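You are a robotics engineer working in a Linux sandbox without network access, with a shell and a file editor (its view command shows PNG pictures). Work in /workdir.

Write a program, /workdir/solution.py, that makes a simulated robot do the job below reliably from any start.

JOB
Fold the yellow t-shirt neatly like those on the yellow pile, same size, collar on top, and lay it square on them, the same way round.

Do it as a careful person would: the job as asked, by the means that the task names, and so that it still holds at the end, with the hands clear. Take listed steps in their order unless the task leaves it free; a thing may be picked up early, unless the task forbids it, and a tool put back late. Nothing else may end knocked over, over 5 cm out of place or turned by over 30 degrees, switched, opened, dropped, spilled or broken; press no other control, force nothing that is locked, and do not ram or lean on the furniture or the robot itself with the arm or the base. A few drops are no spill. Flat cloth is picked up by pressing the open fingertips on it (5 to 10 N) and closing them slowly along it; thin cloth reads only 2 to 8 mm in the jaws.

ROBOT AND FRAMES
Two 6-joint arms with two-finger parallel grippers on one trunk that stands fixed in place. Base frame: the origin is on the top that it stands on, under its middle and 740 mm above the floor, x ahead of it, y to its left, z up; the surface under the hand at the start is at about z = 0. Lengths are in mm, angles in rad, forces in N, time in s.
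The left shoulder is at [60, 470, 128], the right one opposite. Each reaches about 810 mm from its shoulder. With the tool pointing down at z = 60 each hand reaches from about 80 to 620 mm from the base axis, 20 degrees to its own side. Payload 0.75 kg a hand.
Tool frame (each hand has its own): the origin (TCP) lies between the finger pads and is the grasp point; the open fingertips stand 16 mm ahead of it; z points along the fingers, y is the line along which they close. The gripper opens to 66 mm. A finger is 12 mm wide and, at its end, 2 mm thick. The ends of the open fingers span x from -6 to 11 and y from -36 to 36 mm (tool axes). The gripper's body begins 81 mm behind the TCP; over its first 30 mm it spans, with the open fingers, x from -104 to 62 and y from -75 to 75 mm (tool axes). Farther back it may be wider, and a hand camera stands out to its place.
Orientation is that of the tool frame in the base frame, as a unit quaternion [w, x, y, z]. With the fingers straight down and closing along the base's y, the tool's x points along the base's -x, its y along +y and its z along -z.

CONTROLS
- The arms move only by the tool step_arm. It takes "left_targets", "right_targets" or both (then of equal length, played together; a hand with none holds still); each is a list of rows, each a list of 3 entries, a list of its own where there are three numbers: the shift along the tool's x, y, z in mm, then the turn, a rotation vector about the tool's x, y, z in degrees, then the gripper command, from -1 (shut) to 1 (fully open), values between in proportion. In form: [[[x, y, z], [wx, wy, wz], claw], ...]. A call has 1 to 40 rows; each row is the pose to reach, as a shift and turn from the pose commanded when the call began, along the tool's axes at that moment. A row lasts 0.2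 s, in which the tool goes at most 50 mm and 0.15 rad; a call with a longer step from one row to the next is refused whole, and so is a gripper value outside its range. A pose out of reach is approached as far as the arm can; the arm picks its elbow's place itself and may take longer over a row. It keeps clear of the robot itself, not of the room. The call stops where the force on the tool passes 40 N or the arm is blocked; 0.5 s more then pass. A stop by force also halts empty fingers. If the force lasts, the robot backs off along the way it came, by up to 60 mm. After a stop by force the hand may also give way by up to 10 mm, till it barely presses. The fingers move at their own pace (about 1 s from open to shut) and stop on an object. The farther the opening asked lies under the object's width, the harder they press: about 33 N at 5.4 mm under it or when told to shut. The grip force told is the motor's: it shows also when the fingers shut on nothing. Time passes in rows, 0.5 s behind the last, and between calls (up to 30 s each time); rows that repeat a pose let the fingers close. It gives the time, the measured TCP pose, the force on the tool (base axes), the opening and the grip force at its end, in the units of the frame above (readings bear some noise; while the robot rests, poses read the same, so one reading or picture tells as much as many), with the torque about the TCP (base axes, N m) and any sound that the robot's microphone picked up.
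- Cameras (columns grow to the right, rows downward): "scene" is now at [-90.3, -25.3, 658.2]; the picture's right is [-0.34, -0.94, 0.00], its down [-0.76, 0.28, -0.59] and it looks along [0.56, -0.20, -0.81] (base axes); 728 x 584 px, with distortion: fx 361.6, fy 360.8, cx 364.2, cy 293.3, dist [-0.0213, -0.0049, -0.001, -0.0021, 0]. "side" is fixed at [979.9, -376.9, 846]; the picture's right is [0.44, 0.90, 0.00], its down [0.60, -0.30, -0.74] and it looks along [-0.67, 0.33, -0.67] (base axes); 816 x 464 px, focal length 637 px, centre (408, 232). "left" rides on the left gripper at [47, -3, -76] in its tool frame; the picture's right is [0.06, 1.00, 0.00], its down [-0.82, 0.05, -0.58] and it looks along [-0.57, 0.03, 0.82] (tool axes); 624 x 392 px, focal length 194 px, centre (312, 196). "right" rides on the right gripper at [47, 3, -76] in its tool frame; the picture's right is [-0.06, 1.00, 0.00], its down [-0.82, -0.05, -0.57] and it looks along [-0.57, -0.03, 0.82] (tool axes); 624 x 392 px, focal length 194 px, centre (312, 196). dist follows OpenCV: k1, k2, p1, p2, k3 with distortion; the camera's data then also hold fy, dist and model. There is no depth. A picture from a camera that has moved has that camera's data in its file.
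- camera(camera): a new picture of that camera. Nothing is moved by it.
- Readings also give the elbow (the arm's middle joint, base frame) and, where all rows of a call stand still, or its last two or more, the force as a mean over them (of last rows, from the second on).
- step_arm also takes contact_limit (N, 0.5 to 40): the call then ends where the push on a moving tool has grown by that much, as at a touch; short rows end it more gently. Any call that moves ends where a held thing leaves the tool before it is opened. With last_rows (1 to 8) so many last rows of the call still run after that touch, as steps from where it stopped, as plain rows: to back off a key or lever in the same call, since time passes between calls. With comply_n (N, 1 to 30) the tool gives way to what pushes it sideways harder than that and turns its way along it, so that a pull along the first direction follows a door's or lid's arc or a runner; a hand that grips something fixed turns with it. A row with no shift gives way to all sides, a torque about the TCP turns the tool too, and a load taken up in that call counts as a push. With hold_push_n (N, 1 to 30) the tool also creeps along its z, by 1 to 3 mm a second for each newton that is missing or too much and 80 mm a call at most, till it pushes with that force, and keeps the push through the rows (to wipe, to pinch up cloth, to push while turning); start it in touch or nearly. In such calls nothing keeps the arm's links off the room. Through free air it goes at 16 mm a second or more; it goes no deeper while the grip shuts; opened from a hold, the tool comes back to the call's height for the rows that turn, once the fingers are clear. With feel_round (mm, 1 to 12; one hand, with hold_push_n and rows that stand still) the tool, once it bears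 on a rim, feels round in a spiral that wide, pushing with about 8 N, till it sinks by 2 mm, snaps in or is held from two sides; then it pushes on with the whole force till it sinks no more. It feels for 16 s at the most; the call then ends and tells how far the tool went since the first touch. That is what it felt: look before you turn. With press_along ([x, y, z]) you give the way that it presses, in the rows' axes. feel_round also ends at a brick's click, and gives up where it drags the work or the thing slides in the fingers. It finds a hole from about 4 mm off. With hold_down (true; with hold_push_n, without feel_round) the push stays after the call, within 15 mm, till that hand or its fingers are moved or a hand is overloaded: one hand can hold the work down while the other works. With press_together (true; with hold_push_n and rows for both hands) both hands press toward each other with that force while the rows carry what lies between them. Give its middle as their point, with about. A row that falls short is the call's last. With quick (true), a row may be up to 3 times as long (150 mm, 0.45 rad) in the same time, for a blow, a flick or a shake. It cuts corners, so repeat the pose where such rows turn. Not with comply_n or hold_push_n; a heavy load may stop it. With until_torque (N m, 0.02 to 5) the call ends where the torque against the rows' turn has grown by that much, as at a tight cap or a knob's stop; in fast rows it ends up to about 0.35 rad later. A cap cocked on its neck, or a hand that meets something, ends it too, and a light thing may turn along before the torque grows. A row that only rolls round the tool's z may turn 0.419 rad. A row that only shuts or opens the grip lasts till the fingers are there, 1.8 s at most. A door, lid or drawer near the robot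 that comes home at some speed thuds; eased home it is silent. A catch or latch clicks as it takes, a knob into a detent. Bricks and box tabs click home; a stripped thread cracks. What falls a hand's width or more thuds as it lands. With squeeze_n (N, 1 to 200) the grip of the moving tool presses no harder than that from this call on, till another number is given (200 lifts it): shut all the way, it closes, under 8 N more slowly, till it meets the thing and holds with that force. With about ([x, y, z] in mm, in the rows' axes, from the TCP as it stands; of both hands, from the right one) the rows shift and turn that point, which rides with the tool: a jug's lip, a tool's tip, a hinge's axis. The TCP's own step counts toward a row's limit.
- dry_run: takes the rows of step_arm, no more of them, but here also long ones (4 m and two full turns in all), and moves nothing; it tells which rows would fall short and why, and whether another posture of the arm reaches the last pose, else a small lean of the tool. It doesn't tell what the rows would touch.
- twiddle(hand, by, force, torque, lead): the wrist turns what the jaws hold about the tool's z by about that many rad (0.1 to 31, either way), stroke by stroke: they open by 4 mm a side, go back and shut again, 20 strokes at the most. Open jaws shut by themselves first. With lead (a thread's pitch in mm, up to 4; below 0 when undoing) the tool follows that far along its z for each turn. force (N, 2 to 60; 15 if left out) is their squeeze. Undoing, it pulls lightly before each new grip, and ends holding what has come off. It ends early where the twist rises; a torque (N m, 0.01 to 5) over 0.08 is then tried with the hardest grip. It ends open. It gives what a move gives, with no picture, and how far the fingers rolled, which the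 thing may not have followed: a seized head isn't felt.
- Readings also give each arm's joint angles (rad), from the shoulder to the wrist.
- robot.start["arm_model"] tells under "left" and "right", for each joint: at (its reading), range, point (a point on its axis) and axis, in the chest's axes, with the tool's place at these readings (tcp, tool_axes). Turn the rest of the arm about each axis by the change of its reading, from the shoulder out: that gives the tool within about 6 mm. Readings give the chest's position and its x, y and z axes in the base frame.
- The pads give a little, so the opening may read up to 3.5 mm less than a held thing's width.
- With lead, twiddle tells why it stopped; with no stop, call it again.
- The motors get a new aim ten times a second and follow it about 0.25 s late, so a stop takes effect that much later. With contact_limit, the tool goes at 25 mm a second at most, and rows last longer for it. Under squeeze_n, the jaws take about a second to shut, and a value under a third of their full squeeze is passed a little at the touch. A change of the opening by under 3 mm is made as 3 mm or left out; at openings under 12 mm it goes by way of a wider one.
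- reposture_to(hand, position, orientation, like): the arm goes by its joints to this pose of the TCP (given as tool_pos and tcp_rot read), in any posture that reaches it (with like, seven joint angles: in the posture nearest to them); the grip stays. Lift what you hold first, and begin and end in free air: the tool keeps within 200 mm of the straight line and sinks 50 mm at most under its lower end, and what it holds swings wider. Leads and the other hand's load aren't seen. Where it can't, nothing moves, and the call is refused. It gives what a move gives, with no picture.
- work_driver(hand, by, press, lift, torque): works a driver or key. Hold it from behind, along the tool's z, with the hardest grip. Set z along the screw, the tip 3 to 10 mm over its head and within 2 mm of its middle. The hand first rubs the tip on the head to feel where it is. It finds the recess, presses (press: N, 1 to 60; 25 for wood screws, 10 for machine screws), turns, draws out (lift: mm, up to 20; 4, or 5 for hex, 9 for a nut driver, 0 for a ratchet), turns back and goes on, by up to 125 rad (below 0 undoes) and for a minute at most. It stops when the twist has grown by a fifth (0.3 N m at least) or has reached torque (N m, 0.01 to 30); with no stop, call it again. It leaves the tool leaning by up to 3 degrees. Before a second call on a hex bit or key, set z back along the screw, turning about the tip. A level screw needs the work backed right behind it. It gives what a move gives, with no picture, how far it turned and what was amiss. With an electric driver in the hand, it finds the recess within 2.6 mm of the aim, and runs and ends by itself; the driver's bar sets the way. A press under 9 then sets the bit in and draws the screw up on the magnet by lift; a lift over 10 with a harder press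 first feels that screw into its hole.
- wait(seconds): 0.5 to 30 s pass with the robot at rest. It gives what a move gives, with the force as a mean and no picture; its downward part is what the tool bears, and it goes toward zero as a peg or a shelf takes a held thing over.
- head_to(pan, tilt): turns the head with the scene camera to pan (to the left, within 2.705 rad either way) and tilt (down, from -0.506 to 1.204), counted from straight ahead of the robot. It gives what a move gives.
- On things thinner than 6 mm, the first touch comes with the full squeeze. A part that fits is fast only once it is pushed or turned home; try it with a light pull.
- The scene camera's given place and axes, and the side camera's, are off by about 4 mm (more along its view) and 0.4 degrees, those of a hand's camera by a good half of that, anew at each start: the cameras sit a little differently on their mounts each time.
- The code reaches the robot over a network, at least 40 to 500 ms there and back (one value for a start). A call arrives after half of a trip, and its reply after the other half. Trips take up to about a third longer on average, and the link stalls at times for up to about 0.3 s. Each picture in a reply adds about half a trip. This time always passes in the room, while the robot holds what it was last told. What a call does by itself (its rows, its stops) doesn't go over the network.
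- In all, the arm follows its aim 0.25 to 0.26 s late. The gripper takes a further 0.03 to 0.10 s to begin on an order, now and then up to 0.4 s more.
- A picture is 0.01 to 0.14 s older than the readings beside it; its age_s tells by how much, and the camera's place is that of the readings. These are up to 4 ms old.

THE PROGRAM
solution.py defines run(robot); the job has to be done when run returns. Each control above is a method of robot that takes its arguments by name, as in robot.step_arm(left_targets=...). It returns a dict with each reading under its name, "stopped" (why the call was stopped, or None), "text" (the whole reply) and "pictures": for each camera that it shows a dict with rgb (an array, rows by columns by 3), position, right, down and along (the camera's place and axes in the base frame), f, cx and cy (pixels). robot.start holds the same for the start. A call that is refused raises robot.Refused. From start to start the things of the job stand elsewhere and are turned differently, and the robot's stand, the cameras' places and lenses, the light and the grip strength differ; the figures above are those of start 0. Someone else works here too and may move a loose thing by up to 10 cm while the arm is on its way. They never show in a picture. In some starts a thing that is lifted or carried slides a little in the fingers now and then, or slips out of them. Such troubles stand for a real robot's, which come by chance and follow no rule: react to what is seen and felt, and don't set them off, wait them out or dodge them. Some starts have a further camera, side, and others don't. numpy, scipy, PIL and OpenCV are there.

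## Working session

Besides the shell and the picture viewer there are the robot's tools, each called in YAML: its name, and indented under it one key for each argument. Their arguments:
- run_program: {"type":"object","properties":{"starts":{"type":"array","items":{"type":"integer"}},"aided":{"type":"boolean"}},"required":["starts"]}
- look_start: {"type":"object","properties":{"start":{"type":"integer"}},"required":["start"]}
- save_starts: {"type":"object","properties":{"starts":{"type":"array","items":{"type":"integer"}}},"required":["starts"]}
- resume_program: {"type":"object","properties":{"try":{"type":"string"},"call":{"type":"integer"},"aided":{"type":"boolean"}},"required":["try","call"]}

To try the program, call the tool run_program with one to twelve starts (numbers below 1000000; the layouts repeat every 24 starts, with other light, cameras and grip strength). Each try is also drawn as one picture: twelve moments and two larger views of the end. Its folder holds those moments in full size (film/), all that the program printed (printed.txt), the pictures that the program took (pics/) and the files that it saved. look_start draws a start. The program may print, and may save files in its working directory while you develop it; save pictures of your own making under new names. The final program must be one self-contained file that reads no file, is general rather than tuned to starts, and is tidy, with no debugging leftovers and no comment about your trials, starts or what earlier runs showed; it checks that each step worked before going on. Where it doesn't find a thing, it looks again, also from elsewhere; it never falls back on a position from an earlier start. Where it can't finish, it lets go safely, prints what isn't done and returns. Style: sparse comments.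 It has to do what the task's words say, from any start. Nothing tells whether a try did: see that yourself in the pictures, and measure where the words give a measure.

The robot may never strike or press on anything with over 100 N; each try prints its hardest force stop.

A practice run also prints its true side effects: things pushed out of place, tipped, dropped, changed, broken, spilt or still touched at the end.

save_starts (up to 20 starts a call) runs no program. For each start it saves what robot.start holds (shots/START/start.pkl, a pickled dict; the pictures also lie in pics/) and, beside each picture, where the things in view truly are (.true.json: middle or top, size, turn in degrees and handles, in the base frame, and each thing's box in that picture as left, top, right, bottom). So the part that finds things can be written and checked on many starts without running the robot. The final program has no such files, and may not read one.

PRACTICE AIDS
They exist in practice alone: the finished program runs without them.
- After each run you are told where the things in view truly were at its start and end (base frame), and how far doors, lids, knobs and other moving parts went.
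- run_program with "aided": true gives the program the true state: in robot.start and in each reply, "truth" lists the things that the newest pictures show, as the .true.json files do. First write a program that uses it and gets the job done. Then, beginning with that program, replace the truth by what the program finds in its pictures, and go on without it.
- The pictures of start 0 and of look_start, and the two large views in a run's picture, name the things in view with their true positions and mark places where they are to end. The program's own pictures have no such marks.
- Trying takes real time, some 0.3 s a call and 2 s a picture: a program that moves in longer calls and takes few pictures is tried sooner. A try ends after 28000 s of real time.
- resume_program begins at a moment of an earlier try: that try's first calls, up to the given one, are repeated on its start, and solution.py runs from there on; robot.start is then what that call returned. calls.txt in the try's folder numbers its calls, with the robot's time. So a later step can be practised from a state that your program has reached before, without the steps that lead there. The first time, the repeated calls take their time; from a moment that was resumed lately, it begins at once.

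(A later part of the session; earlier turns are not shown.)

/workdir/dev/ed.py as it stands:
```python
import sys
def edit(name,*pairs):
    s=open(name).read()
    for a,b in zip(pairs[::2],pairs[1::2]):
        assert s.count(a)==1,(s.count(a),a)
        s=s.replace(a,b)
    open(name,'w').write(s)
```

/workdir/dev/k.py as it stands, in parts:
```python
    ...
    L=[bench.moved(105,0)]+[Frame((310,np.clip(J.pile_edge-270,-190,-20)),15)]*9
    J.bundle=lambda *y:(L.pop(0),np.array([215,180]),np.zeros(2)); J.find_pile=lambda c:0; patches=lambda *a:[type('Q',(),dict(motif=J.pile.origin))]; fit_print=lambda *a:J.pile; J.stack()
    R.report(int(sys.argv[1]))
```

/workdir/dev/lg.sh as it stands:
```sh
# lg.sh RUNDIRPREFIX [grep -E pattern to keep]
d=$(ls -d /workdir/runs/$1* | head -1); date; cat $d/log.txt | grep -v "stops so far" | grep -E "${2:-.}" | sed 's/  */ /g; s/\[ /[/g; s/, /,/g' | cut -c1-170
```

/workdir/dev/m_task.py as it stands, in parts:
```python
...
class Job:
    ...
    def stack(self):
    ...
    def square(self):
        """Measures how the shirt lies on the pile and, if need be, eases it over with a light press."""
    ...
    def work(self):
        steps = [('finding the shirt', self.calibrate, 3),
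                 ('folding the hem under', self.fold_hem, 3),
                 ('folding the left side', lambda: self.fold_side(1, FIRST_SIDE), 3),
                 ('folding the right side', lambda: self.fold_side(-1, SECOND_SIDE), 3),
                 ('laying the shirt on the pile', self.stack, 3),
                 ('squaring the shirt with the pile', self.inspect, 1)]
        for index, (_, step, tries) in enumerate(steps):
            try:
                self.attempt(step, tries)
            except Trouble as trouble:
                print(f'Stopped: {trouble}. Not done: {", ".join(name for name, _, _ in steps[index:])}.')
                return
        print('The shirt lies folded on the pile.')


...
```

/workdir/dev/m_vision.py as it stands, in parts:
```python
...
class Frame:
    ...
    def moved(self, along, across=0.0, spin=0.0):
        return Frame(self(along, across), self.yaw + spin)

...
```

```bash
cd /workdir/dev; cat m_vision.py
```

```text
CELL = 2.0
DOTS_SLANT = 2.3
PILE_PRINT = 39.0
LOOSEST = np.array([30.0, 30.0, 25.0, 12.0, 12.0, 12.0])
GRID = np.stack(np.meshgrid(np.arange(-40, 760, CELL), np.arange(-900, 900, CELL), indexing='ij'), -1)

# Half the outline of a flat t-shirt: distance from the hem, distance from the middle line.
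HALF_OUTLINE = np.array([[0, 0], [0, 165], [264, 166], [252, 204], [342, 257], [391, 171], [424, 95], [434, 68],
                         [447, 55], [435, 30], [432, 0]], float)


class Frame:
    """A place and a heading on the table."""

    def __init__(self, origin, yaw):
        self.origin, self.yaw = np.array(origin, float), float(yaw)
        self.axes = np.array([unit(yaw), unit(yaw + 90)])

    def __call__(self, along, across=0.0):
        return self.origin + np.array([along, across]) @ self.axes

    def local(self, points):
        return (points - self.origin) @ self.axes.T

    def moved(self, along, across=0.0, spin=0.0):
        return Frame(self(along, across), self.yaw + spin)

    def toward(self, other, part):
        return Frame(self.origin + part * (other.origin - self.origin), self.yaw + part * (other.yaw - self.yaw))


def project(camera, points):
    rays = points - np.asarray(camera['position'])
    depth = np.maximum(rays @ np.asarray(camera['along']), 1.0)
    x, y = rays @ np.asarray(camera['right']) / depth, rays @ np.asarray(camera['down']) / depth
    k1, k2, p1, p2, k3 = camera.get('dist', np.zeros(5))
    r = np.minimum(x * x + y * y, 3.0)
    gain = 1 + k1 * r + k2 * r ** 2 + k3 * r ** 3
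    x, y = x * gain + 2 * p1 * x * y + p2 * (r + 2 * x * x), y * gain + p1 * (r + 2 * y * y) + 2 * p2 * x * y
    return np.stack([camera['cx'] + camera['f'] * x, camera['cy'] + camera.get('fy', camera['f']) * y], -1) - 0.5


def top_view(camera, height):
    """Red, green and blue of the grid's cells, laid at this height."""
    pixels = project(camera, np.dstack([GRID, np.full(GRID.shape[:2], height)])).astype(np.float32)
    smooth = cv2.GaussianBlur(np.asarray(camera['rgb'], np.float32), (0, 0), 0.6)
    return cv2.split(cv2.remap(smooth, pixels, None, cv2.INTER_LINEAR))


def is_yellow(red, green, blue):
    return ndimage.binary_opening(np.minimum(red, green) - blue > 0.32 * (red + 8))


def yellow_map(camera, height):
    return is_yellow(*top_view(camera, height))


def edge_distance(cells):
    """A function that tells how far points lie outside these cells."""
    outside = ndimage.distance_transform_edt(~cells) - ndimage.distance_transform_edt(cells) + cells - 0.5
    return lambda points: CELL * ndimage.map_coordinates(outside, ((points - GRID[0, 0]) / CELL).T, order=1,
                                                         mode='nearest')


class Patch:
    """One piece of yellow cloth as seen from above."""

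    def __init__(self, cells):
        self.cells = ndimage.binary_fill_holes(cells)
        self.points = GRID[self.cells]
        self.area = len(self.points) * CELL ** 2
        self.middle = self.points.mean(0)
        self.edge = GRID[self.cells & ~ndimage.binary_erosion(self.cells)]
        holes, count = ndimage.label(ndimage.binary_fill_holes(self.cells & ~cells))
        motif = max((GRID[holes == k + 1] for k in range(count)), key=len, default=[])
        self.motif = motif.mean(0) if len(motif) * CELL ** 2 > 3000 else None

    def box(self, yaw, spread=25):
        """The tightest rectangle turned about like yaw: its centred frame and its length and width."""
        best = None
        for angle in yaw + np.arange(-spread, spread + 0.1, 0.5):
            frame = Frame(self.middle, angle)
            low, high = np.percentile(frame.local(self.points[::3]), [2, 98], axis=0)
            if best is None or np.prod(high - low) < best[0]:
                best = np.prod(high - low), Frame(frame(*(low + high) / 2), angle), (high - low) / 0.96
        return best[1:]


def patches(camera, height):
    """The yellow pieces in view, largest first; pieces that touch are parted at their neck."""
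    cells = yellow_map(camera, height)
    parts, count = ndimage.label(ndimage.binary_fill_holes(cells))
    found = []
    for k in np.flatnonzero(np.bincount(parts.ravel())[1:] * CELL ** 2 > 15000) + 1:
        depth = ndimage.distance_transform_edt(parts == k) * CELL
        cores, count = ndimage.label(depth > 65)
        if count > 1:
            owner = cores[tuple(ndimage.distance_transform_edt(cores == 0, return_indices=True)[1])]
            found += [Patch(cells & (parts == k) & (owner == j + 1)) for j in range(count)]
        else:
            found.append(Patch(cells & (parts == k)))
    return sorted(found, key=lambda patch: -patch.area)


def outline_points():
    half = np.concatenate([np.linspace(a, b, int(np.linalg.norm(b - a) / 8) + 1, endpoint=False)
                           for a, b in zip(HALF_OUTLINE, HALF_OUTLINE[1:])])
    return np.vstack([half, half * [1, -1]])


def fit_shirt(patch):
    """The frame at the middle of the hem, and the share of the outline that matches a flat shirt."""
    def misfit(pose):
        return distance(pose[:2] + model @ Frame(pose[:2], pose[2]).axes)

    model, distance = outline_points(), edge_distance(patch.cells)
    guesses = [Frame(patch.middle, yaw).moved(-230) for yaw in (-30, 0, 30)]
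    fits = [optimize.least_squares(misfit, [*guess.origin, guess.yaw], loss='soft_l1', f_scale=3.0,
                                   x_scale=[4, 4, 1], max_nfev=40) for guess in guesses]
    best = min(fits, key=lambda fit: fit.cost)
    return Frame(best.x[:2], (best.x[2] + 180) % 360 - 180), float(np.mean(np.abs(best.fun) < 10))


def fit_folded(patch, yaw):
    """The frame at the middle of the cross fold, from that fold's edge and the print on the chest."""
    box, _ = patch.box(yaw)
    frame = Frame(patch.motif, box.yaw if abs(box.yaw - yaw) < 15 else yaw)
    for _ in range(2):
        edge = frame.local(patch.edge)
        edge = edge[(edge[:, 0] < -40) & (edge[:, 1] > max(-140, edge[:, 1].min() + 35))
                    & (edge[:, 1] < min(140, edge[:, 1].max() - 35))]
        if len(edge) < 30:
            raise Trouble('the cross fold does not show')
        slope, offset = np.polyfit(edge[:, 1], edge[:, 0], 1)
        frame = frame.moved(0, 0, -np.degrees(np.arctan(slope)))
    return frame.moved(offset)


def fit_print(camera, height, middle):
    """The frame of the print on the chest; its red and blue dots lie across the shirt."""
    near = np.linalg.norm(GRID - middle, axis=2) < 46
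    red, green, blue = (channel[near] + 8 for channel in top_view(camera, height))
    dots = []
    for score in (red + 0.5 * blue - 1.5 * green) / red, (blue - np.maximum(red, green)) / blue:
        close = np.linalg.norm(GRID[near] - GRID[near][score.argmax()], axis=1) < 14
        dots.append(np.average(GRID[near][close], 0, np.maximum(score[close] - 0.5 * score.max(), 1e-9)))
    return Frame(middle, heading((dots[0] - dots[1]) @ [[0, -1], [1, 0]]) - DOTS_SLANT)


def edge_rays(camera):
    """Lines of sight from a hand camera to the cloth's edges, but for those against fingers and arms."""
    red, green, blue = cv2.split(cv2.GaussianBlur(np.asarray(camera['rgb'], np.float32), (0, 0), 0.8))
    cloth = is_yellow(red, green, blue)
    bright = ndimage.minimum_filter(red, 7) > 0.55 * ndimage.maximum_filter(red, 7)
    rows, columns = np.nonzero(cloth & ~ndimage.binary_erosion(cloth, border_value=1) & bright)
    x, y = (columns + 0.5 - camera['cx']) / camera['f'], (rows + 0.5 - camera['cy']) / camera['f']
    rays = np.outer(x, camera['right']) + np.outer(y, camera['down']) + camera['along']
    rays /= np.linalg.norm(rays, axis=1, keepdims=True)
    return rays[((np.abs(x) < 0.24 + 0.3 * y) | (y < 0.15 * np.abs(x) - 0.3)) & (rays[:, 2] < -0.4)]


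def locate_hand(camera, tip, rot, distance):
    """The pose in which the hand's camera sees the flat shirt's edges where the scene camera does."""
    def misfit(error):
        change = Rotation.from_rotvec(error[3:], degrees=True)
        eye, lines = tip + error[:3] + change.apply(camera['position'] - tip), change.apply(rays)
        spots = eye[:2] + lines[:, :2] * (3 - eye[2]) / np.minimum(lines[:, 2:], -0.05)
        return (distance(spots) - 0.5) * -rays[:, 2]

    rays, error = edge_rays(camera), np.zeros(6)
    if len(rays) < 250:
        return None
    rays = rays[np.abs(misfit(error)) < 45]
    for scale in (12, 4, 1.5):
        error = optimize.least_squares(lambda guess: np.r_[misfit(guess), 0.3 * guess], error, loss='cauchy',
                                       f_scale=scale, bounds=(-LOOSEST, LOOSEST), max_nfev=30).x
    if np.sum(np.abs(misfit(error)) < 2.5) < max(250, 0.7 * len(rays)):
        return None
    return tip + error[:3], Rotation.from_rotvec(error[3:], degrees=True).as_matrix() @ rot


def fit_offsets(sightings):
    """Joint offsets and the scene camera's error that turn each (hand, read pose) into its seen pose."""
    def split(values):
        return dict(zip(SIDE, values[2:].reshape(2, 9) * ([1.5] * 3 + [3.0] * 6))), at(6 * values[:2], 0)

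    def misfit(values):
        arms, scene = split(values)
        errors = [values]
        for hand, read, (seen_tip, seen_rot) in sightings:
            tip, rot = bent(hand, *read, arms[hand][:6])
            errors += [(tip + rot @ arms[hand][6:] + scene - seen_tip) / 2, (tip - read[0]) / 12,
                       Rotation.from_matrix(rot.T @ seen_rot).as_rotvec(degrees=True) / 0.5]
        return np.concatenate(errors)

    arms, scene = split(optimize.least_squares(misfit, np.zeros(20), loss='soft_l1', f_scale=1.5).x)
    return {hand: values[:6] for hand, values in arms.items()}, scene


def area_near(cells, place, radius):
    return np.sum(np.linalg.norm(GRID[cells] - place, axis=1) < radius) * CELL ** 2


def cloth_moved(before, now, near):
    """Whether yellow shows round this place where there was none; arms can only hide it."""
    fresh = yellow_map(now, 10) & ~ndimage.binary_dilation(ndimage.binary_fill_holes(yellow_map(before, 10)), iterations=3)
    return area_near(fresh, near, 330) > 700


def pile_moved(before, now, pile):
    """Whether the pile's near left corner, which a shirt hanging at its right leaves in view, has changed."""
    changed = ndimage.binary_opening(yellow_map(before, PILE_PRINT) ^ yellow_map(now, PILE_PRINT))
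    return area_near(changed, pile(-95, 62), 55) > 600
```

```bash
cd /workdir/dev; python3 - <<'E'
from ed import edit
edit('m_task.py',"self.inspect, 1)","self.square, 1)")
edit('k.py',"fit_print=lambda *a:J.pile; J.stack()","fit_print=lambda *a:J.pile.moved(-44); J.stack()\n    patches=lambda *a:[type('Q',(),dict(motif=J.pile.origin,edge=J.pile.origin[None],box=lambda y:(J.pile.moved(14,-14,5),np.array([220,190]))))]; J.print_offset=np.array([-44.,0]); J.square()")
E
python3 k.py 0 2>&1 | tail -50; bash mk.sh full; cat sm.sh ph.py ab.py
```

```text
start 0
start 1
start 2
start 3
start 4
start 5
start 6
start 7
start 8
start 9
start 10
start 11
# sm.sh RUN : summary of all starts
cd /workdir/dev; for d in $(ls -d ../runs/$1_* | sort -V); do n=$(basename $d); echo "== $n"; bash lg.sh $n "${2:-^(bundle|seen|above|RESULT|table|clamp|peek|TROUBLE)}" | tail -n +2 | awk '/^bundle/{b=$0;next}{if(b&&/^table/){print b;b=""};print}' | cut -c1-${3:-130}; done
import sys,re,glob
exec(open('m_motion.py').read()+open('m_vision.py').read())
np.set_printoptions(precision=0,suppress=True,linewidth=200)
num=lambda l:np.array(re.findall(r'-?\d+\.?\d*',l),float)
def rigid(A,B):
    a,b=A-A.mean(0),B-B.mean(0); t=np.degrees(np.arctan2((a[:,0]*b[:,1]-a[:,1]*b[:,0]).sum(),(a*b).sum())); return t
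for d in sorted(sum([glob.glob(f'../runs/{a}*') for a in sys.argv[1:]],[])):
    L=open(d+'/log.txt').read().split('\n'); T=None; out=[]; on=False; tag=None
    for i,l in enumerate(L):
        if l.strip().startswith('T ['): T=num(l)[:18].reshape(-1,3) if len(num(l))>17 else None
        elif l.startswith('bundle') and not on: n=num(l); B=Frame(n[:2],n[2]); sz=n[3:5]; pr=n[5:7]; T0=T
        elif l.startswith('pile'): n=num(l); P=Frame(n[:2],n[2])
        elif l.startswith('clamp'): cl=num(l); on=True; Tc=T
        elif on and re.match('smooth|from_above',l) and T is not None:
            A,Q=B.local(T0[:,:2]),P.local(T[:,:2]); out.append(np.r_[Q[5]-A[5],heading(Q[4]-Q[5])-heading(A[4]-A[5])].round().astype(int).tolist()); top=T[5,2]
            if l.startswith("from_above"): break
    if not out: continue
    A=B.local(T0[:,:2]); print(d[8:],'W',sz[1].round(),'R',(-sz[1]/2-pr[1]).round(),'slv',A[2],B.local(Tc[2,:2]),'cl',cl,'land',out[0],*[o for j,o in enumerate(out[1:]) if np.abs(np.array(o)-out[j]).max()>2],'top',T0[5,2],top-42)
# ab.py RUN.. : from-above picture at the end, with the pile's outline from the picture before
import sys,glob,pickle
exec(open('m_motion.py').read()+open('m_vision.py').read())
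import vis
ims=[]
for d in sorted(sum([glob.glob(f'../runs/{a}*') for a in sys.argv[1:]],[])):
    C=[vis.load(p) for p in sorted(glob.glob(d+'/pics/*left.png'))[1:]]; C=[c for c in C if 335<c['position'][2]<385]; a,b=C[0],C[-1]
    p=min([p for p in patches(a,39) if p.motif is not None],key=lambda p:np.linalg.norm(p.motif-a['position'][:2])); F=fit_print(a,39,p.motif).moved(44)
    g=np.arange(150,-150,-1/1.5); U,W=np.meshgrid(g,g,indexing='ij'); XY=F.origin+np.dstack([U,W])@F.axes
    im=cv2.remap(b['rgb'],project(b,np.dstack([XY,np.full(U.shape,54.)])).astype(np.float32),None,cv2.INTER_CUBIC); k=lambda u,v:(int((150-v)*1.5),int((150-u)*1.5))
    for m,col in (0,(255,0,255)),(25,(0,200,255)),(-25,(0,200,255)): cv2.rectangle(im,k(114.5+m,94.5+m),k(-114.5-m,-94.5-m),col,1)
    cv2.putText(im,d[8:],(5,14),0,.5,(255,0,255),2); ims.append(im)
vis.sheet(ims,4,'/workdir/tmp/b.png')
```

run_program:
  starts: [48,49,50,51,52,53,54,55,56,57,58,59]
  aided: true

```text
start 48: the program ran to its end; ended at 199 s after 118 calls; force stops 0; side effects: none; picture: runs/049_start48/film.png
truly, at the start (base frame, mm): yellow t-shirt middle [401.0, -83.0, 2.0], its own corners (two of the hem, then the upper outer ends) [[197.0, 116.0, 2.0], [147.0, -213.0, 2.0], [477.0, -350.0, 3.0], [552.0, 149.0, 3.0]], the middle of its top edge [602.0, -113.0, 2.0], 100% lying open; folded yellow t-shirt middle [350.0, 330.0, 31.0], turned -87.0 degrees; folded yellow t-shirt middle [363.0, 324.0, 10.0], turned -89.0 degrees; wooden chest middle [324.0, -455.0, 39.0], turned -90.0 degrees; wooden foot middle [239.0, -510.0, 17.0], turned -90.0 degrees
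truly, at the end (base frame, mm): yellow t-shirt middle [343.0, 326.0, 54.0], its own corners (two of the hem, then the upper outer ends) [[409.0, 350.0, 43.0], [431.0, 316.0, 43.0], [378.0, 371.0, 56.0], [363.0, 285.0, 42.0]], the middle of its top edge [460.0, 341.0, 43.0], 28% lying open; folded yellow t-shirt middle [350.0, 330.0, 31.0], turned -87.0 degrees; folded yellow t-shirt middle [363.0, 324.0, 10.0], turned -89.0 degrees; wooden chest middle [324.0, -455.0, 39.0], turned -90.0 degrees; wooden foot middle [239.0, -510.0, 17.0], turned -90.0 degrees; wooden pelvis middle [325.0, -560.0, 27.0], turned -90.0 degrees; wooden foot middle [239.0, -570.0, 17.0], turned -90.0 degrees
The shirt lies folded on the pile.

start 49: the program ran to its end; ended at 212 s after 126 calls; force stops 0; side effects: none; picture: runs/049_start49/film.png
truly, at the start (base frame, mm): yellow t-shirt middle [373.0, -88.0, 2.0], its own corners (two of the hem, then the upper outer ends) [[146.0, 84.0, 2.0], [137.0, -248.0, 2.0], [481.0, -343.0, 3.0], [494.0, 161.0, 3.0]], the middle of its top edge [576.0, -93.0, 2.0], 100% lying open; folded yellow t-shirt middle [249.0, 242.0, 31.0], turned -76.0 degrees; folded yellow t-shirt middle [263.0, 243.0, 10.0], turned -79.0 degrees; wooden chest middle [324.0, -455.0, 39.0], turned -90.0 degrees; wooden foot middle [239.0, -510.0, 17.0], turned -90.0 degrees; wooden pelvis middle [325.0, -560.0, 27.0], turned -90.0 degrees
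truly, at the end (base frame, mm): yellow t-shirt middle [243.0, 235.0, 54.0], its own corners (two of the hem, then the upper outer ends) [[309.0, 274.0, 43.0], [328.0, 240.0, 43.0], [267.0, 287.0, 59.0], [270.0, 207.0, 43.0]], the middle of its top edge [357.0, 266.0, 43.0], 28% lying open; folded yellow t-shirt middle [249.0, 242.0, 31.0], turned -76.0 degrees; folded yellow t-shirt middle [263.0, 243.0, 10.0], turned -79.0 degrees; wooden chest middle [324.0, -455.0, 39.0], turned -90.0 degrees; wooden foot middle [239.0, -510.0, 17.0], turned -90.0 degrees; wooden pelvis middle [325.0, -560.0, 27.0], turned -90.0 degrees; wooden foot middle [239.0, -570.0, 17.0], turned -90.0 degrees
The shirt lies folded on the pile.

start 50: the program ran to its end; ended at 220 s after 134 calls; force stops 0; side effects: none; picture: runs/049_start50/film.png
truly, at the start (base frame, mm): yellow t-shirt middle [458.0, -56.0, 2.0], its own corners (two of the hem, then the upper outer ends) [[250.0, 139.0, 2.0], [207.0, -191.0, 2.0], [540.0, -321.0, 3.0], [605.0, 178.0, 3.0]], the middle of its top edge [657.0, -81.0, 4.0], 100% lying open; folded yellow t-shirt middle [215.0, 247.0, 31.0], turned -67.0 degrees; folded yellow t-shirt middle [228.0, 243.0, 10.0], turned -69.0 degrees; wooden chest middle [324.0, -455.0, 39.0], turned -90.0 degrees; wooden foot middle [239.0, -510.0, 17.0], turned -90.0 degrees; wooden pelvis middle [325.0, -560.0, 27.0], turned -90.0 degrees; wooden foot middle [239.0, -570.0, 17.0], turned -90.0 degrees
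truly, at the end (base frame, mm): yellow t-shirt middle [211.0, 233.0, 53.0], its own corners (two of the hem, then the upper outer ends) [[281.0, 270.0, 45.0], [301.0, 232.0, 43.0], [206.0, 270.0, 55.0], [233.0, 211.0, 43.0]], the middle of its top edge [317.0, 291.0, 43.0], 30% lying open; folded yellow t-shirt middle [215.0, 247.0, 31.0], turned -67.0 degrees; folded yellow t-shirt middle [228.0, 243.0, 10.0], turned -69.0 degrees; wooden chest middle [324.0, -455.0, 39.0], turned -90.0 degrees; wooden foot middle [239.0, -510.0, 17.0], turned -90.0 degrees; wooden pelvis middle [325.0, -560.0, 27.0], turned -90.0 degrees; wooden foot middle [239.0, -570.0, 17.0], turned -90.0 degrees
The shirt lies folded on the pile.

start 51: the program ran to its end; ended at 214 s after 126 calls; force stops 0; side effects: none; picture: runs/049_start51/film.png
truly, at the start (base frame, mm): yellow t-shirt middle [372.0, -66.0, 2.0], its own corners (two of the hem, then the upper outer ends) [[160.0, 125.0, 2.0], [124.0, -206.0, 2.0], [458.0, -329.0, 3.0], [514.0, 173.0, 3.0]], the middle of its top edge [574.0, -88.0, 2.0], 100% lying open; folded yellow t-shirt middle [213.0, 255.0, 31.0], turned -98.0 degrees; folded yellow t-shirt middle [222.0, 239.0, 10.0], turned -100.0 degrees; wooden chest middle [324.0, -455.0, 39.0], turned -90.0 degrees; wooden foot middle [239.0, -510.0, 17.0], turned -90.0 degrees
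truly, at the end (base frame, mm): yellow t-shirt middle [211.0, 258.0, 55.0], its own corners (two of the hem, then the upper outer ends) [[277.0, 286.0, 43.0], [292.0, 218.0, 43.0], [262.0, 287.0, 59.0], [220.0, 219.0, 42.0]], the middle of its top edge [328.0, 244.0, 44.0], 28% lying open; folded yellow t-shirt middle [213.0, 255.0, 31.0], turned -98.0 degrees; folded yellow t-shirt middle [222.0, 239.0, 10.0], turned -100.0 degrees; wooden chest middle [324.0, -455.0, 39.0], turned -90.0 degrees; wooden foot middle [239.0, -510.0, 17.0], turned -90.0 degrees; wooden pelvis middle [325.0, -560.0, 27.0], turned -90.0 degrees; wooden foot middle [239.0, -570.0, 17.0], turned -90.0 degrees
The shirt lies folded on the pile.

start 52: the program ran to its end; ended at 210 s after 118 calls; force stops 0; side effects: none; picture: runs/049_start52/film.png
truly, at the start (base frame, mm): yellow t-shirt middle [409.0, -70.0, 2.0], its own corners (two of the hem, then the upper outer ends) [[181.0, 100.0, 2.0], [175.0, -232.0, 2.0], [519.0, -324.0, 3.0], [528.0, 180.0, 3.0]], the middle of its top edge [612.0, -74.0, 2.0], 100% lying open; folded yellow t-shirt middle [283.0, 255.0, 31.0], turned -99.0 degrees; folded yellow t-shirt middle [291.0, 241.0, 10.0], turned -102.0 degrees; wooden chest middle [324.0, -455.0, 39.0], turned -90.0 degrees; wooden foot middle [239.0, -510.0, 17.0], turned -90.0 degrees
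truly, at the end (base frame, mm): yellow t-shirt middle [272.0, 257.0, 55.0], its own corners (two of the hem, then the upper outer ends) [[344.0, 249.0, 43.0], [348.0, 218.0, 48.0], [321.0, 293.0, 51.0], [270.0, 214.0, 43.0]], the middle of its top edge [390.0, 243.0, 43.0], 27% lying open; folded yellow t-shirt middle [283.0, 255.0, 31.0], turned -99.0 degrees; folded yellow t-shirt middle [291.0, 241.0, 10.0], turned -102.0 degrees; wooden chest middle [324.0, -455.0, 39.0], turned -90.0 degrees; wooden foot middle [239.0, -510.0, 17.0], turned -90.0 degrees; wooden pelvis middle [325.0, -560.0, 27.0], turned -90.0 degrees; wooden foot middle [239.0, -570.0, 17.0], turned -90.0 degrees
The shirt lies folded on the pile.

start 53: the program ran to its end; ended at 242 s after 118 calls; force stops 0; side effects: none; picture: runs/049_start53/film.png
truly, at the start (base frame, mm): yellow t-shirt middle [394.0, -66.0, 2.0], its own corners (two of the hem, then the upper outer ends) [[133.0, 50.0, 2.0], [202.0, -276.0, 2.0], [558.0, -289.0, 3.0], [453.0, 203.0, 3.0]], the middle of its top edge [593.0, -24.0, 2.0], 100% lying open; folded yellow t-shirt middle [222.0, 267.0, 31.0], turned -64.0 degrees; folded yellow t-shirt middle [235.0, 262.0, 10.0], turned -67.0 degrees; wooden chest middle [324.0, -455.0, 39.0], turned -90.0 degrees; wooden foot middle [239.0, -510.0, 17.0], turned -90.0 degrees
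truly, at the end (base frame, mm): yellow t-shirt middle [218.0, 266.0, 55.0], its own corners (two of the hem, then the upper outer ends) [[267.0, 318.0, 43.0], [310.0, 274.0, 43.0], [242.0, 314.0, 53.0], [234.0, 241.0, 43.0]], the middle of its top edge [327.0, 312.0, 42.0], 29% lying open; folded yellow t-shirt middle [222.0, 267.0, 31.0], turned -64.0 degrees; folded yellow t-shirt middle [235.0, 262.0, 10.0], turned -67.0 degrees; wooden chest middle [324.0, -455.0, 39.0], turned -90.0 degrees; wooden foot middle [239.0, -510.0, 17.0], turned -90.0 degrees; wooden pelvis middle [325.0, -560.0, 27.0], turned -90.0 degrees; wooden foot middle [239.0, -570.0, 17.0], turned -90.0 degrees
The shirt lies folded on the pile.

start 54: the program ran to its end; ended at 231 s after 132 calls; force stops 0; side effects: none; picture: runs/049_start54/film.png
truly, at the start (base frame, mm): yellow t-shirt middle [464.0, -102.0, 2.0], its own corners (two of the hem, then the upper outer ends) [[243.0, 77.0, 2.0], [224.0, -255.0, 2.0], [566.0, -359.0, 3.0], [595.0, 140.0, 4.0]], the middle of its top edge [666.0, -111.0, 2.0], 100% lying open; folded yellow t-shirt middle [248.0, 255.0, 31.0], turned -109.0 degrees; folded yellow t-shirt middle [254.0, 246.0, 10.0], turned -112.0 degrees; wooden chest middle [324.0, -455.0, 39.0], turned -90.0 degrees; wooden foot middle [239.0, -510.0, 17.0], turned -90.0 degrees; wooden pelvis middle [325.0, -560.0, 27.0], turned -90.0 degrees
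truly, at the end (base frame, mm): yellow t-shirt middle [246.0, 263.0, 54.0], its own corners (two of the hem, then the upper outer ends) [[322.0, 251.0, 43.0], [318.0, 212.0, 52.0], [306.0, 291.0, 62.0], [245.0, 220.0, 43.0]], the middle of its top edge [355.0, 214.0, 40.0], 28% lying open; folded yellow t-shirt middle [248.0, 255.0, 31.0], turned -109.0 degrees; folded yellow t-shirt middle [254.0, 246.0, 10.0], turned -112.0 degrees; wooden chest middle [324.0, -455.0, 39.0], turned -90.0 degrees; wooden foot middle [239.0, -510.0, 17.0], turned -90.0 degrees; wooden pelvis middle [325.0, -560.0, 27.0], turned -90.0 degrees; wooden foot middle [239.0, -570.0, 17.0], turned -90.0 degrees
The shirt lies folded on the pile.

start 55: the program ran to its end; ended at 206 s after 127 calls; force stops 0; side effects: none; picture: runs/049_start55/film.png
truly, at the start (base frame, mm): yellow t-shirt middle [445.0, -106.0, 2.0], its own corners (two of the hem, then the upper outer ends) [[203.0, 45.0, 2.0], [225.0, -288.0, 3.0], [574.0, -350.0, 2.0], [543.0, 153.0, 4.0]], the middle of its top edge [647.0, -93.0, 2.0], 100% lying open; wooden chest middle [324.0, -455.0, 39.0], turned -90.0 degrees; wooden pelvis middle [325.0, -560.0, 27.0], turned -90.0 degrees; wooden foot middle [239.0, -510.0, 17.0], turned -90.0 degrees; folded yellow t-shirt middle [244.0, 300.0, 31.0], turned -101.0 degrees; wooden foot middle [239.0, -570.0, 17.0], turned -90.0 degrees; folded yellow t-shirt middle [246.0, 293.0, 10.0], turned -102.0 degrees; figure plinth middle [295.0, -690.0, 15.0], turned -90.0 degrees; leaflet middle [588.0, -730.0, 133.0], turned -90.0 degrees; wooden thigh middle [354.0, -815.0, 51.0], turned -90.0 degrees; wooden head middle [294.0, -815.0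, 32.0], turned -90.0 degrees; wooden upper arm middle [227.0, -820.0, 13.0], turned -90.0 degrees; wooden shin middle [294.0, -868.0, 47.0], turned -90.0 degrees
truly, at the end (base frame, mm): yellow t-shirt middle [241.0, 292.0, 54.0], its own corners (two of the hem, then the upper outer ends) [[331.0, 307.0, 43.0], [310.0, 255.0, 50.0], [287.0, 321.0, 57.0], [240.0, 250.0, 43.0]], the middle of its top edge [353.0, 275.0, 43.0], 27% lying open; folded yellow t-shirt middle [244.0, 300.0, 31.0], turned -101.0 degrees; folded yellow t-shirt middle [246.0, 293.0, 10.0], turned -102.0 degrees; wooden chest middle [324.0, -455.0, 39.0], turned -90.0 degrees; wooden foot middle [239.0, -510.0, 17.0], turned -90.0 degrees; wooden pelvis middle [325.0, -560.0, 27.0], turned -90.0 degrees; wooden foot middle [239.0, -570.0, 17.0], turned -90.0 degrees
The shirt lies folded on the pile.

start 56: the program ran to its end; ended at 220 s after 118 calls; force stops 0; side effects: none; picture: runs/049_start56/film.png
truly, at the start (base frame, mm): yellow t-shirt middle [415.0, -51.0, 2.0], its own corners (two of the hem, then the upper outer ends) [[199.0, 135.0, 2.0], [170.0, -196.0, 2.0], [508.0, -312.0, 3.0], [554.0, 188.0, 3.0]], the middle of its top edge [616.0, -67.0, 2.0], 100% lying open; folded yellow t-shirt middle [331.0, 404.0, 31.0], turned -64.0 degrees; wooden chest middle [274.0, -405.0, 39.0], turned -90.0 degrees; folded yellow t-shirt middle [343.0, 399.0, 10.0], turned -67.0 degrees; wooden foot middle [189.0, -460.0, 17.0], turned -90.0 degrees; wooden pelvis middle [275.0, -510.0, 27.0], turned -90.0 degrees
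truly, at the end (base frame, mm): yellow t-shirt middle [320.0, 402.0, 55.0], its own corners (two of the hem, then the upper outer ends) [[379.0, 448.0, 43.0], [408.0, 402.0, 49.0], [332.0, 446.0, 52.0], [350.0, 377.0, 43.0]], the middle of its top edge [426.0, 454.0, 43.0], 29% lying open; folded yellow t-shirt middle [330.0, 404.0, 31.0], turned -64.0 degrees; folded yellow t-shirt middle [343.0, 399.0, 10.0], turned -67.0 degrees; wooden chest middle [274.0, -405.0, 39.0], turned -90.0 degrees; wooden foot middle [189.0, -460.0, 17.0], turned -90.0 degrees; wooden pelvis middle [275.0, -510.0, 27.0], turned -90.0 degrees; wooden foot middle [189.0, -520.0, 17.0], turned -90.0 degrees
The shirt lies folded on the pile.

start 57: the program ran to its end; ended at 233 s after 136 calls; force stops 0; side effects: none; picture: runs/049_start57/film.png
truly, at the start (base frame, mm): yellow t-shirt middle [371.0, 128.0, 2.0], its own corners (two of the hem, then the upper outer ends) [[178.0, 337.0, 2.0], [111.0, 11.0, 2.0], [433.0, -142.0, 3.0], [534.0, 352.0, 3.0]], the middle of its top edge [570.0, 87.0, 2.0], 100% lying open; wooden chest middle [274.0, -255.0, 39.0], turned -90.0 degrees; folded yellow t-shirt middle [344.0, 579.0, 31.0], turned -88.0 degrees; folded yellow t-shirt middle [355.0, 572.0, 10.0], turned -91.0 degrees; wooden foot middle [189.0, -310.0, 17.0], turned -90.0 degrees; wooden pelvis middle [275.0, -360.0, 27.0], turned -90.0 degrees; wooden foot middle [189.0, -370.0, 17.0], turned -90.0 degrees
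truly, at the end (base frame, mm): yellow t-shirt middle [337.0, 570.0, 52.0], its own corners (two of the hem, then the upper outer ends) [[405.0, 624.0, 43.0], [422.0, 533.0, 44.0], [372.0, 598.0, 47.0], [324.0, 580.0, 48.0]], the middle of its top edge [458.0, 570.0, 43.0], 32% lying open; folded yellow t-shirt middle [344.0, 579.0, 31.0], turned -88.0 degrees; folded yellow t-shirt middle [355.0, 572.0, 10.0], turned -91.0 degrees; wooden chest middle [274.0, -255.0, 39.0], turned -90.0 degrees; wooden pelvis middle [275.0, -360.0, 27.0], turned -90.0 degrees; wooden foot middle [189.0, -310.0, 17.0], turned -90.0 degrees; wooden foot middle [189.0, -370.0, 17.0], turned -90.0 degrees; figure plinth middle [245.0, -490.0, 15.0], turned -90.0 degrees; leaflet middle [538.0, -530.0, 133.0], turned -90.0 degrees; wooden thigh middle [304.0, -615.0, 51.0], turned -90.0 degrees; wooden head middle [244.0, -615.0, 32.0], turned -90.0 degrees
The shirt lies folded on the pile.

start 58: the program ran to its end; ended at 208 s after 124 calls; force stops 0; side effects: none; picture: runs/049_start58/film.png
truly, at the start (base frame, mm): yellow t-shirt middle [385.0, 123.0, 2.0], its own corners (two of the hem, then the upper outer ends) [[116.0, 217.0, 2.0], [210.0, -102.0, 2.0], [566.0, -87.0, 3.0], [424.0, 397.0, 3.0]], the middle of its top edge [580.0, 180.0, 2.0], 100% lying open; wooden chest middle [274.0, -255.0, 39.0], turned -90.0 degrees; folded yellow t-shirt middle [374.0, 592.0, 31.0], turned -86.0 degrees; folded yellow t-shirt middle [388.0, 588.0, 10.0], turned -88.0 degrees; wooden foot middle [189.0, -310.0, 17.0], turned -90.0 degrees; wooden pelvis middle [275.0, -360.0, 27.0], turned -90.0 degrees; wooden foot middle [189.0, -370.0, 17.0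], turned -90.0 degrees
truly, at the end (base frame, mm): yellow t-shirt middle [373.0, 591.0, 54.0], its own corners (two of the hem, then the upper outer ends) [[439.0, 617.0, 43.0], [456.0, 564.0, 49.0], [418.0, 592.0, 65.0], [385.0, 562.0, 43.0]], the middle of its top edge [488.0, 592.0, 46.0], 29% lying open; folded yellow t-shirt middle [375.0, 594.0, 31.0], turned -85.0 degrees; folded yellow t-shirt middle [389.0, 590.0, 10.0], turned -88.0 degrees; wooden chest middle [274.0, -255.0, 39.0], turned -90.0 degrees; wooden pelvis middle [275.0, -360.0, 27.0], turned -90.0 degrees; wooden foot middle [189.0, -310.0, 17.0], turned -90.0 degrees; wooden foot middle [189.0, -370.0, 17.0], turned -90.0 degrees; figure plinth middle [245.0, -490.0, 15.0], turned -90.0 degrees; leaflet middle [538.0, -530.0, 133.0], turned -90.0 degrees; wooden thigh middle [304.0, -615.0, 51.0], turned -90.0 degrees; wooden head middle [244.0, -615.0, 32.0], turned -90.0 degrees; wooden upper arm middle [177.0, -620.0, 13.0], turned -90.0 degrees; wooden shin middle [244.0, -668.0, 47.0], turned -90.0 degrees
The shirt lies folded on the pile.

start 59: the program ran to its end; ended at 215 s after 131 calls; force stops 0; side effects: none; picture: runs/049_start59/film.png
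truly, at the start (base frame, mm): yellow t-shirt middle [379.0, 15.0, 2.0], its own corners (two of the hem, then the upper outer ends) [[139.0, 169.0, 2.0], [157.0, -163.0, 2.0], [506.0, -230.0, 3.0], [481.0, 273.0, 3.0]], the middle of its top edge [582.0, 26.0, 2.0], 100% lying open; folded yellow t-shirt middle [326.0, 432.0, 31.0], turned -82.0 degrees; folded yellow t-shirt middle [339.0, 431.0, 10.0], turned -85.0 degrees; wooden chest middle [324.0, -355.0, 39.0], turned -90.0 degrees; wooden foot middle [239.0, -410.0, 17.0], turned -90.0 degrees
truly, at the end (base frame, mm): yellow t-shirt middle [328.0, -52.0, 17.0], its own corners (two of the hem, then the upper outer ends) [[390.0, -10.0, 15.0], [415.0, -34.0, 3.0], [357.0, -4.0, 13.0], [337.0, -75.0, 21.0]], the middle of its top edge [410.0, -47.0, 11.0], 23% lying open; folded yellow t-shirt middle [326.0, 432.0, 31.0], turned -82.0 degrees; folded yellow t-shirt middle [339.0, 431.0, 10.0], turned -85.0 degrees; wooden chest middle [324.0, -355.0, 39.0], turned -90.0 degrees; wooden foot middle [239.0, -410.0, 17.0], turned -90.0 degrees; wooden pelvis middle [325.0, -460.0, 27.0], turned -90.0 degrees; wooden foot middle [239.0, -470.0, 17.0], turned -90.0 degrees; figure plinth middle [295.0, -590.0, 15.0], turned -90.0 degrees
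Stopped: the shirt or the pile was not found. Not done: laying the shirt on the pile, squaring the shirt with the pile.
```

```bash
cd /workdir/dev; cp m_task.py m_task_049.py; bash sm.sh 049 "^(RESULT|hangs|MOVED|TROUBLE|above)" 90; python3 ph.py 049
```

```text
== 049_start48
above [0.9 -2.5 -0.1]
RESULT [-0.8 -3. ] 0.4 4 [213.5 181.2] 194
== 049_start49
above [-1.1 -3.3 -0.2]
RESULT [0.1 -10.9] 1.2 13 [215.3 183.9] 190
RESULT [0.3 -6.5] -0.4 7 [215.1 184.2] 187
== 049_start50
above [2.4 1.2 -0.1]
RESULT [-5.7 -18.6] 3.8 25 [211.4 191. ] 186
RESULT [-0.9 -7.1] 2.1 11 [210.7 192.7] 178
RESULT [-1.2 -6.3] 2.7 11 [210.7 192.3] 176
== 049_start51
above [3.7 -0.1 -0.1]
RESULT [5.8 4.3] -1.8 9 [212.9 182.4] 131
RESULT [3.2 1.2] -1.9 6 [213. 182.2] 133
== 049_start52
above [-3.4 -1.2 0.2]
RESULT [-3.5 0.1] 0.8 5 [213.8 172.2] 174
== 049_start53
above [-1.1 -1.2 0.1]
RESULT [0.9 0.6] -2.5 5 [211. 192.5] 155
== 049_start54
above [-0.9 -3.2 0.1]
RESULT [2.8 5.7] -3.9 13 [213.6 182.8] 153
RESULT [1.4 3.6] -4.1 11 [216.2 180.8] 149
RESULT [0.9 3. ] -3.1 8 [215.5 181.1] 149
== 049_start55
above [2.4 -5.2 0. ]
RESULT [-6. -8.5] 0.6 10 [211.1 183.1] 125
RESULT [-4. -2.4] -1.1 6 [212.1 180.3] 125
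== 049_start56
above [2.8 -0.1 0. ]
RESULT [-5.5 2.6] 0.9 7 [218.9 182.5] 132
== 049_start57
TROUBLE the fingers missed some of the cloth
above [5.3 -1.9 0.2]
RESULT [-2. -7.] -1.0 9 [210.4 206.3] 190
RESULT [-1.4 -5.5] -0.3 6 [209.8 206.4] 190
== 049_start58
above [-5. -0.3 0.3]
RESULT [6.7 -2.5] -2.3 11 [214.6 187.3] 218
RESULT [3.5 -2.8] -1.3 6 [214. 187.5] 216
== 049_start59
above [4. -1.5 -0.2]
hangs
TROUBLE the far sleeve hung loose
TROUBLE the shirt or the pile was not found
TROUBLE the shirt or the pile was not found
049_start48 W 180.0 R -86.0 slv [36. 47.] [26. 21.] cl [-4. 12.] land [-3, -11, 1] [-11, -10, 8] [-3, -8, 4] [-2, -3, 5] top 33.0 34.0
049_start49 W 182.0 R -89.0 slv [37. 48.] [25. 26.] cl [-6. 16.] land [-6, -14, 6] [-1, -14, 3] [-1, -9, 4] top 35.0 44.0
049_start50 W 187.0 R -94.0 slv [12. 44.] [-2. 18.] cl [-9. 21.] land [-9, -27, 4] [-7, -23, 5] top 38.0 38.0
049_start51 W 179.0 R -88.0 slv [38. 35.] [32. 27.] cl [-6. 14.] land [-3, -5, 4] [2, -4, 0] [4, 5, 1] top 38.0 41.0
049_start52 W 173.0 R -85.0 slv [31. 51.] [37. 33.] cl [-4. 13.] land [-1, -8, 3] [-19, -5, 12] [-10, -6, 4] [-9, -4, 5] top 37.0 45.0
049_start53 W 186.0 R -92.0 slv [43. 32.] [35. 26.] cl [-10.  22.] land [-4, -6, 2] [-2, 0, 2] top 32.0 45.0
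049_start54 W 179.0 R -86.0 slv [40. 47.] [41. 37.] cl [-4. 16.] land [2, -1, -1] [-9, 2, 2] [4, 1, -6] [5, 7, -4] top 32.0 36.0
049_start55 W 180.0 R -87.0 slv [39. 50.] [27. 21.] cl [-5. 14.] land [4, -17, 1] [-5, -17, 4] [1, -17, -1] [1, -13, 2] top 30.0 33.0
049_start56 W 184.0 R -86.0 slv [27. 47.] [20. 21.] cl [-10.  20.] land [-6, -6, -4] [-9, -4, -2] [-5, -4, -5] [-2, 6, 0] top 32.0 34.0
049_start57 W 192.0 R -82.0 slv [32. 38.] [28. 29.] cl [-3. 20.] land [-4, -18, -1] [-17, -17, 6] [-13, -17, 3] [-8, -17, 2] [-6, -12, 1] top 43.0 34.0
049_start58 W 183.0 R -88.0 slv [34.  1.] [30. -3.] cl [-8. 12.] land [3, -10, -2] [0, -8, -2] [5, -8, -5] [9, 2, -1] top 39.0 43.0
049_start59 W 195.0 R -83.0 slv [40. 37.] [34. 27.] cl [-5. 22.] land [-65, -486, 3] [-73, -485, 7] [-60, -485, 0] [-59, -479, -1] top 36.0 10.0
```

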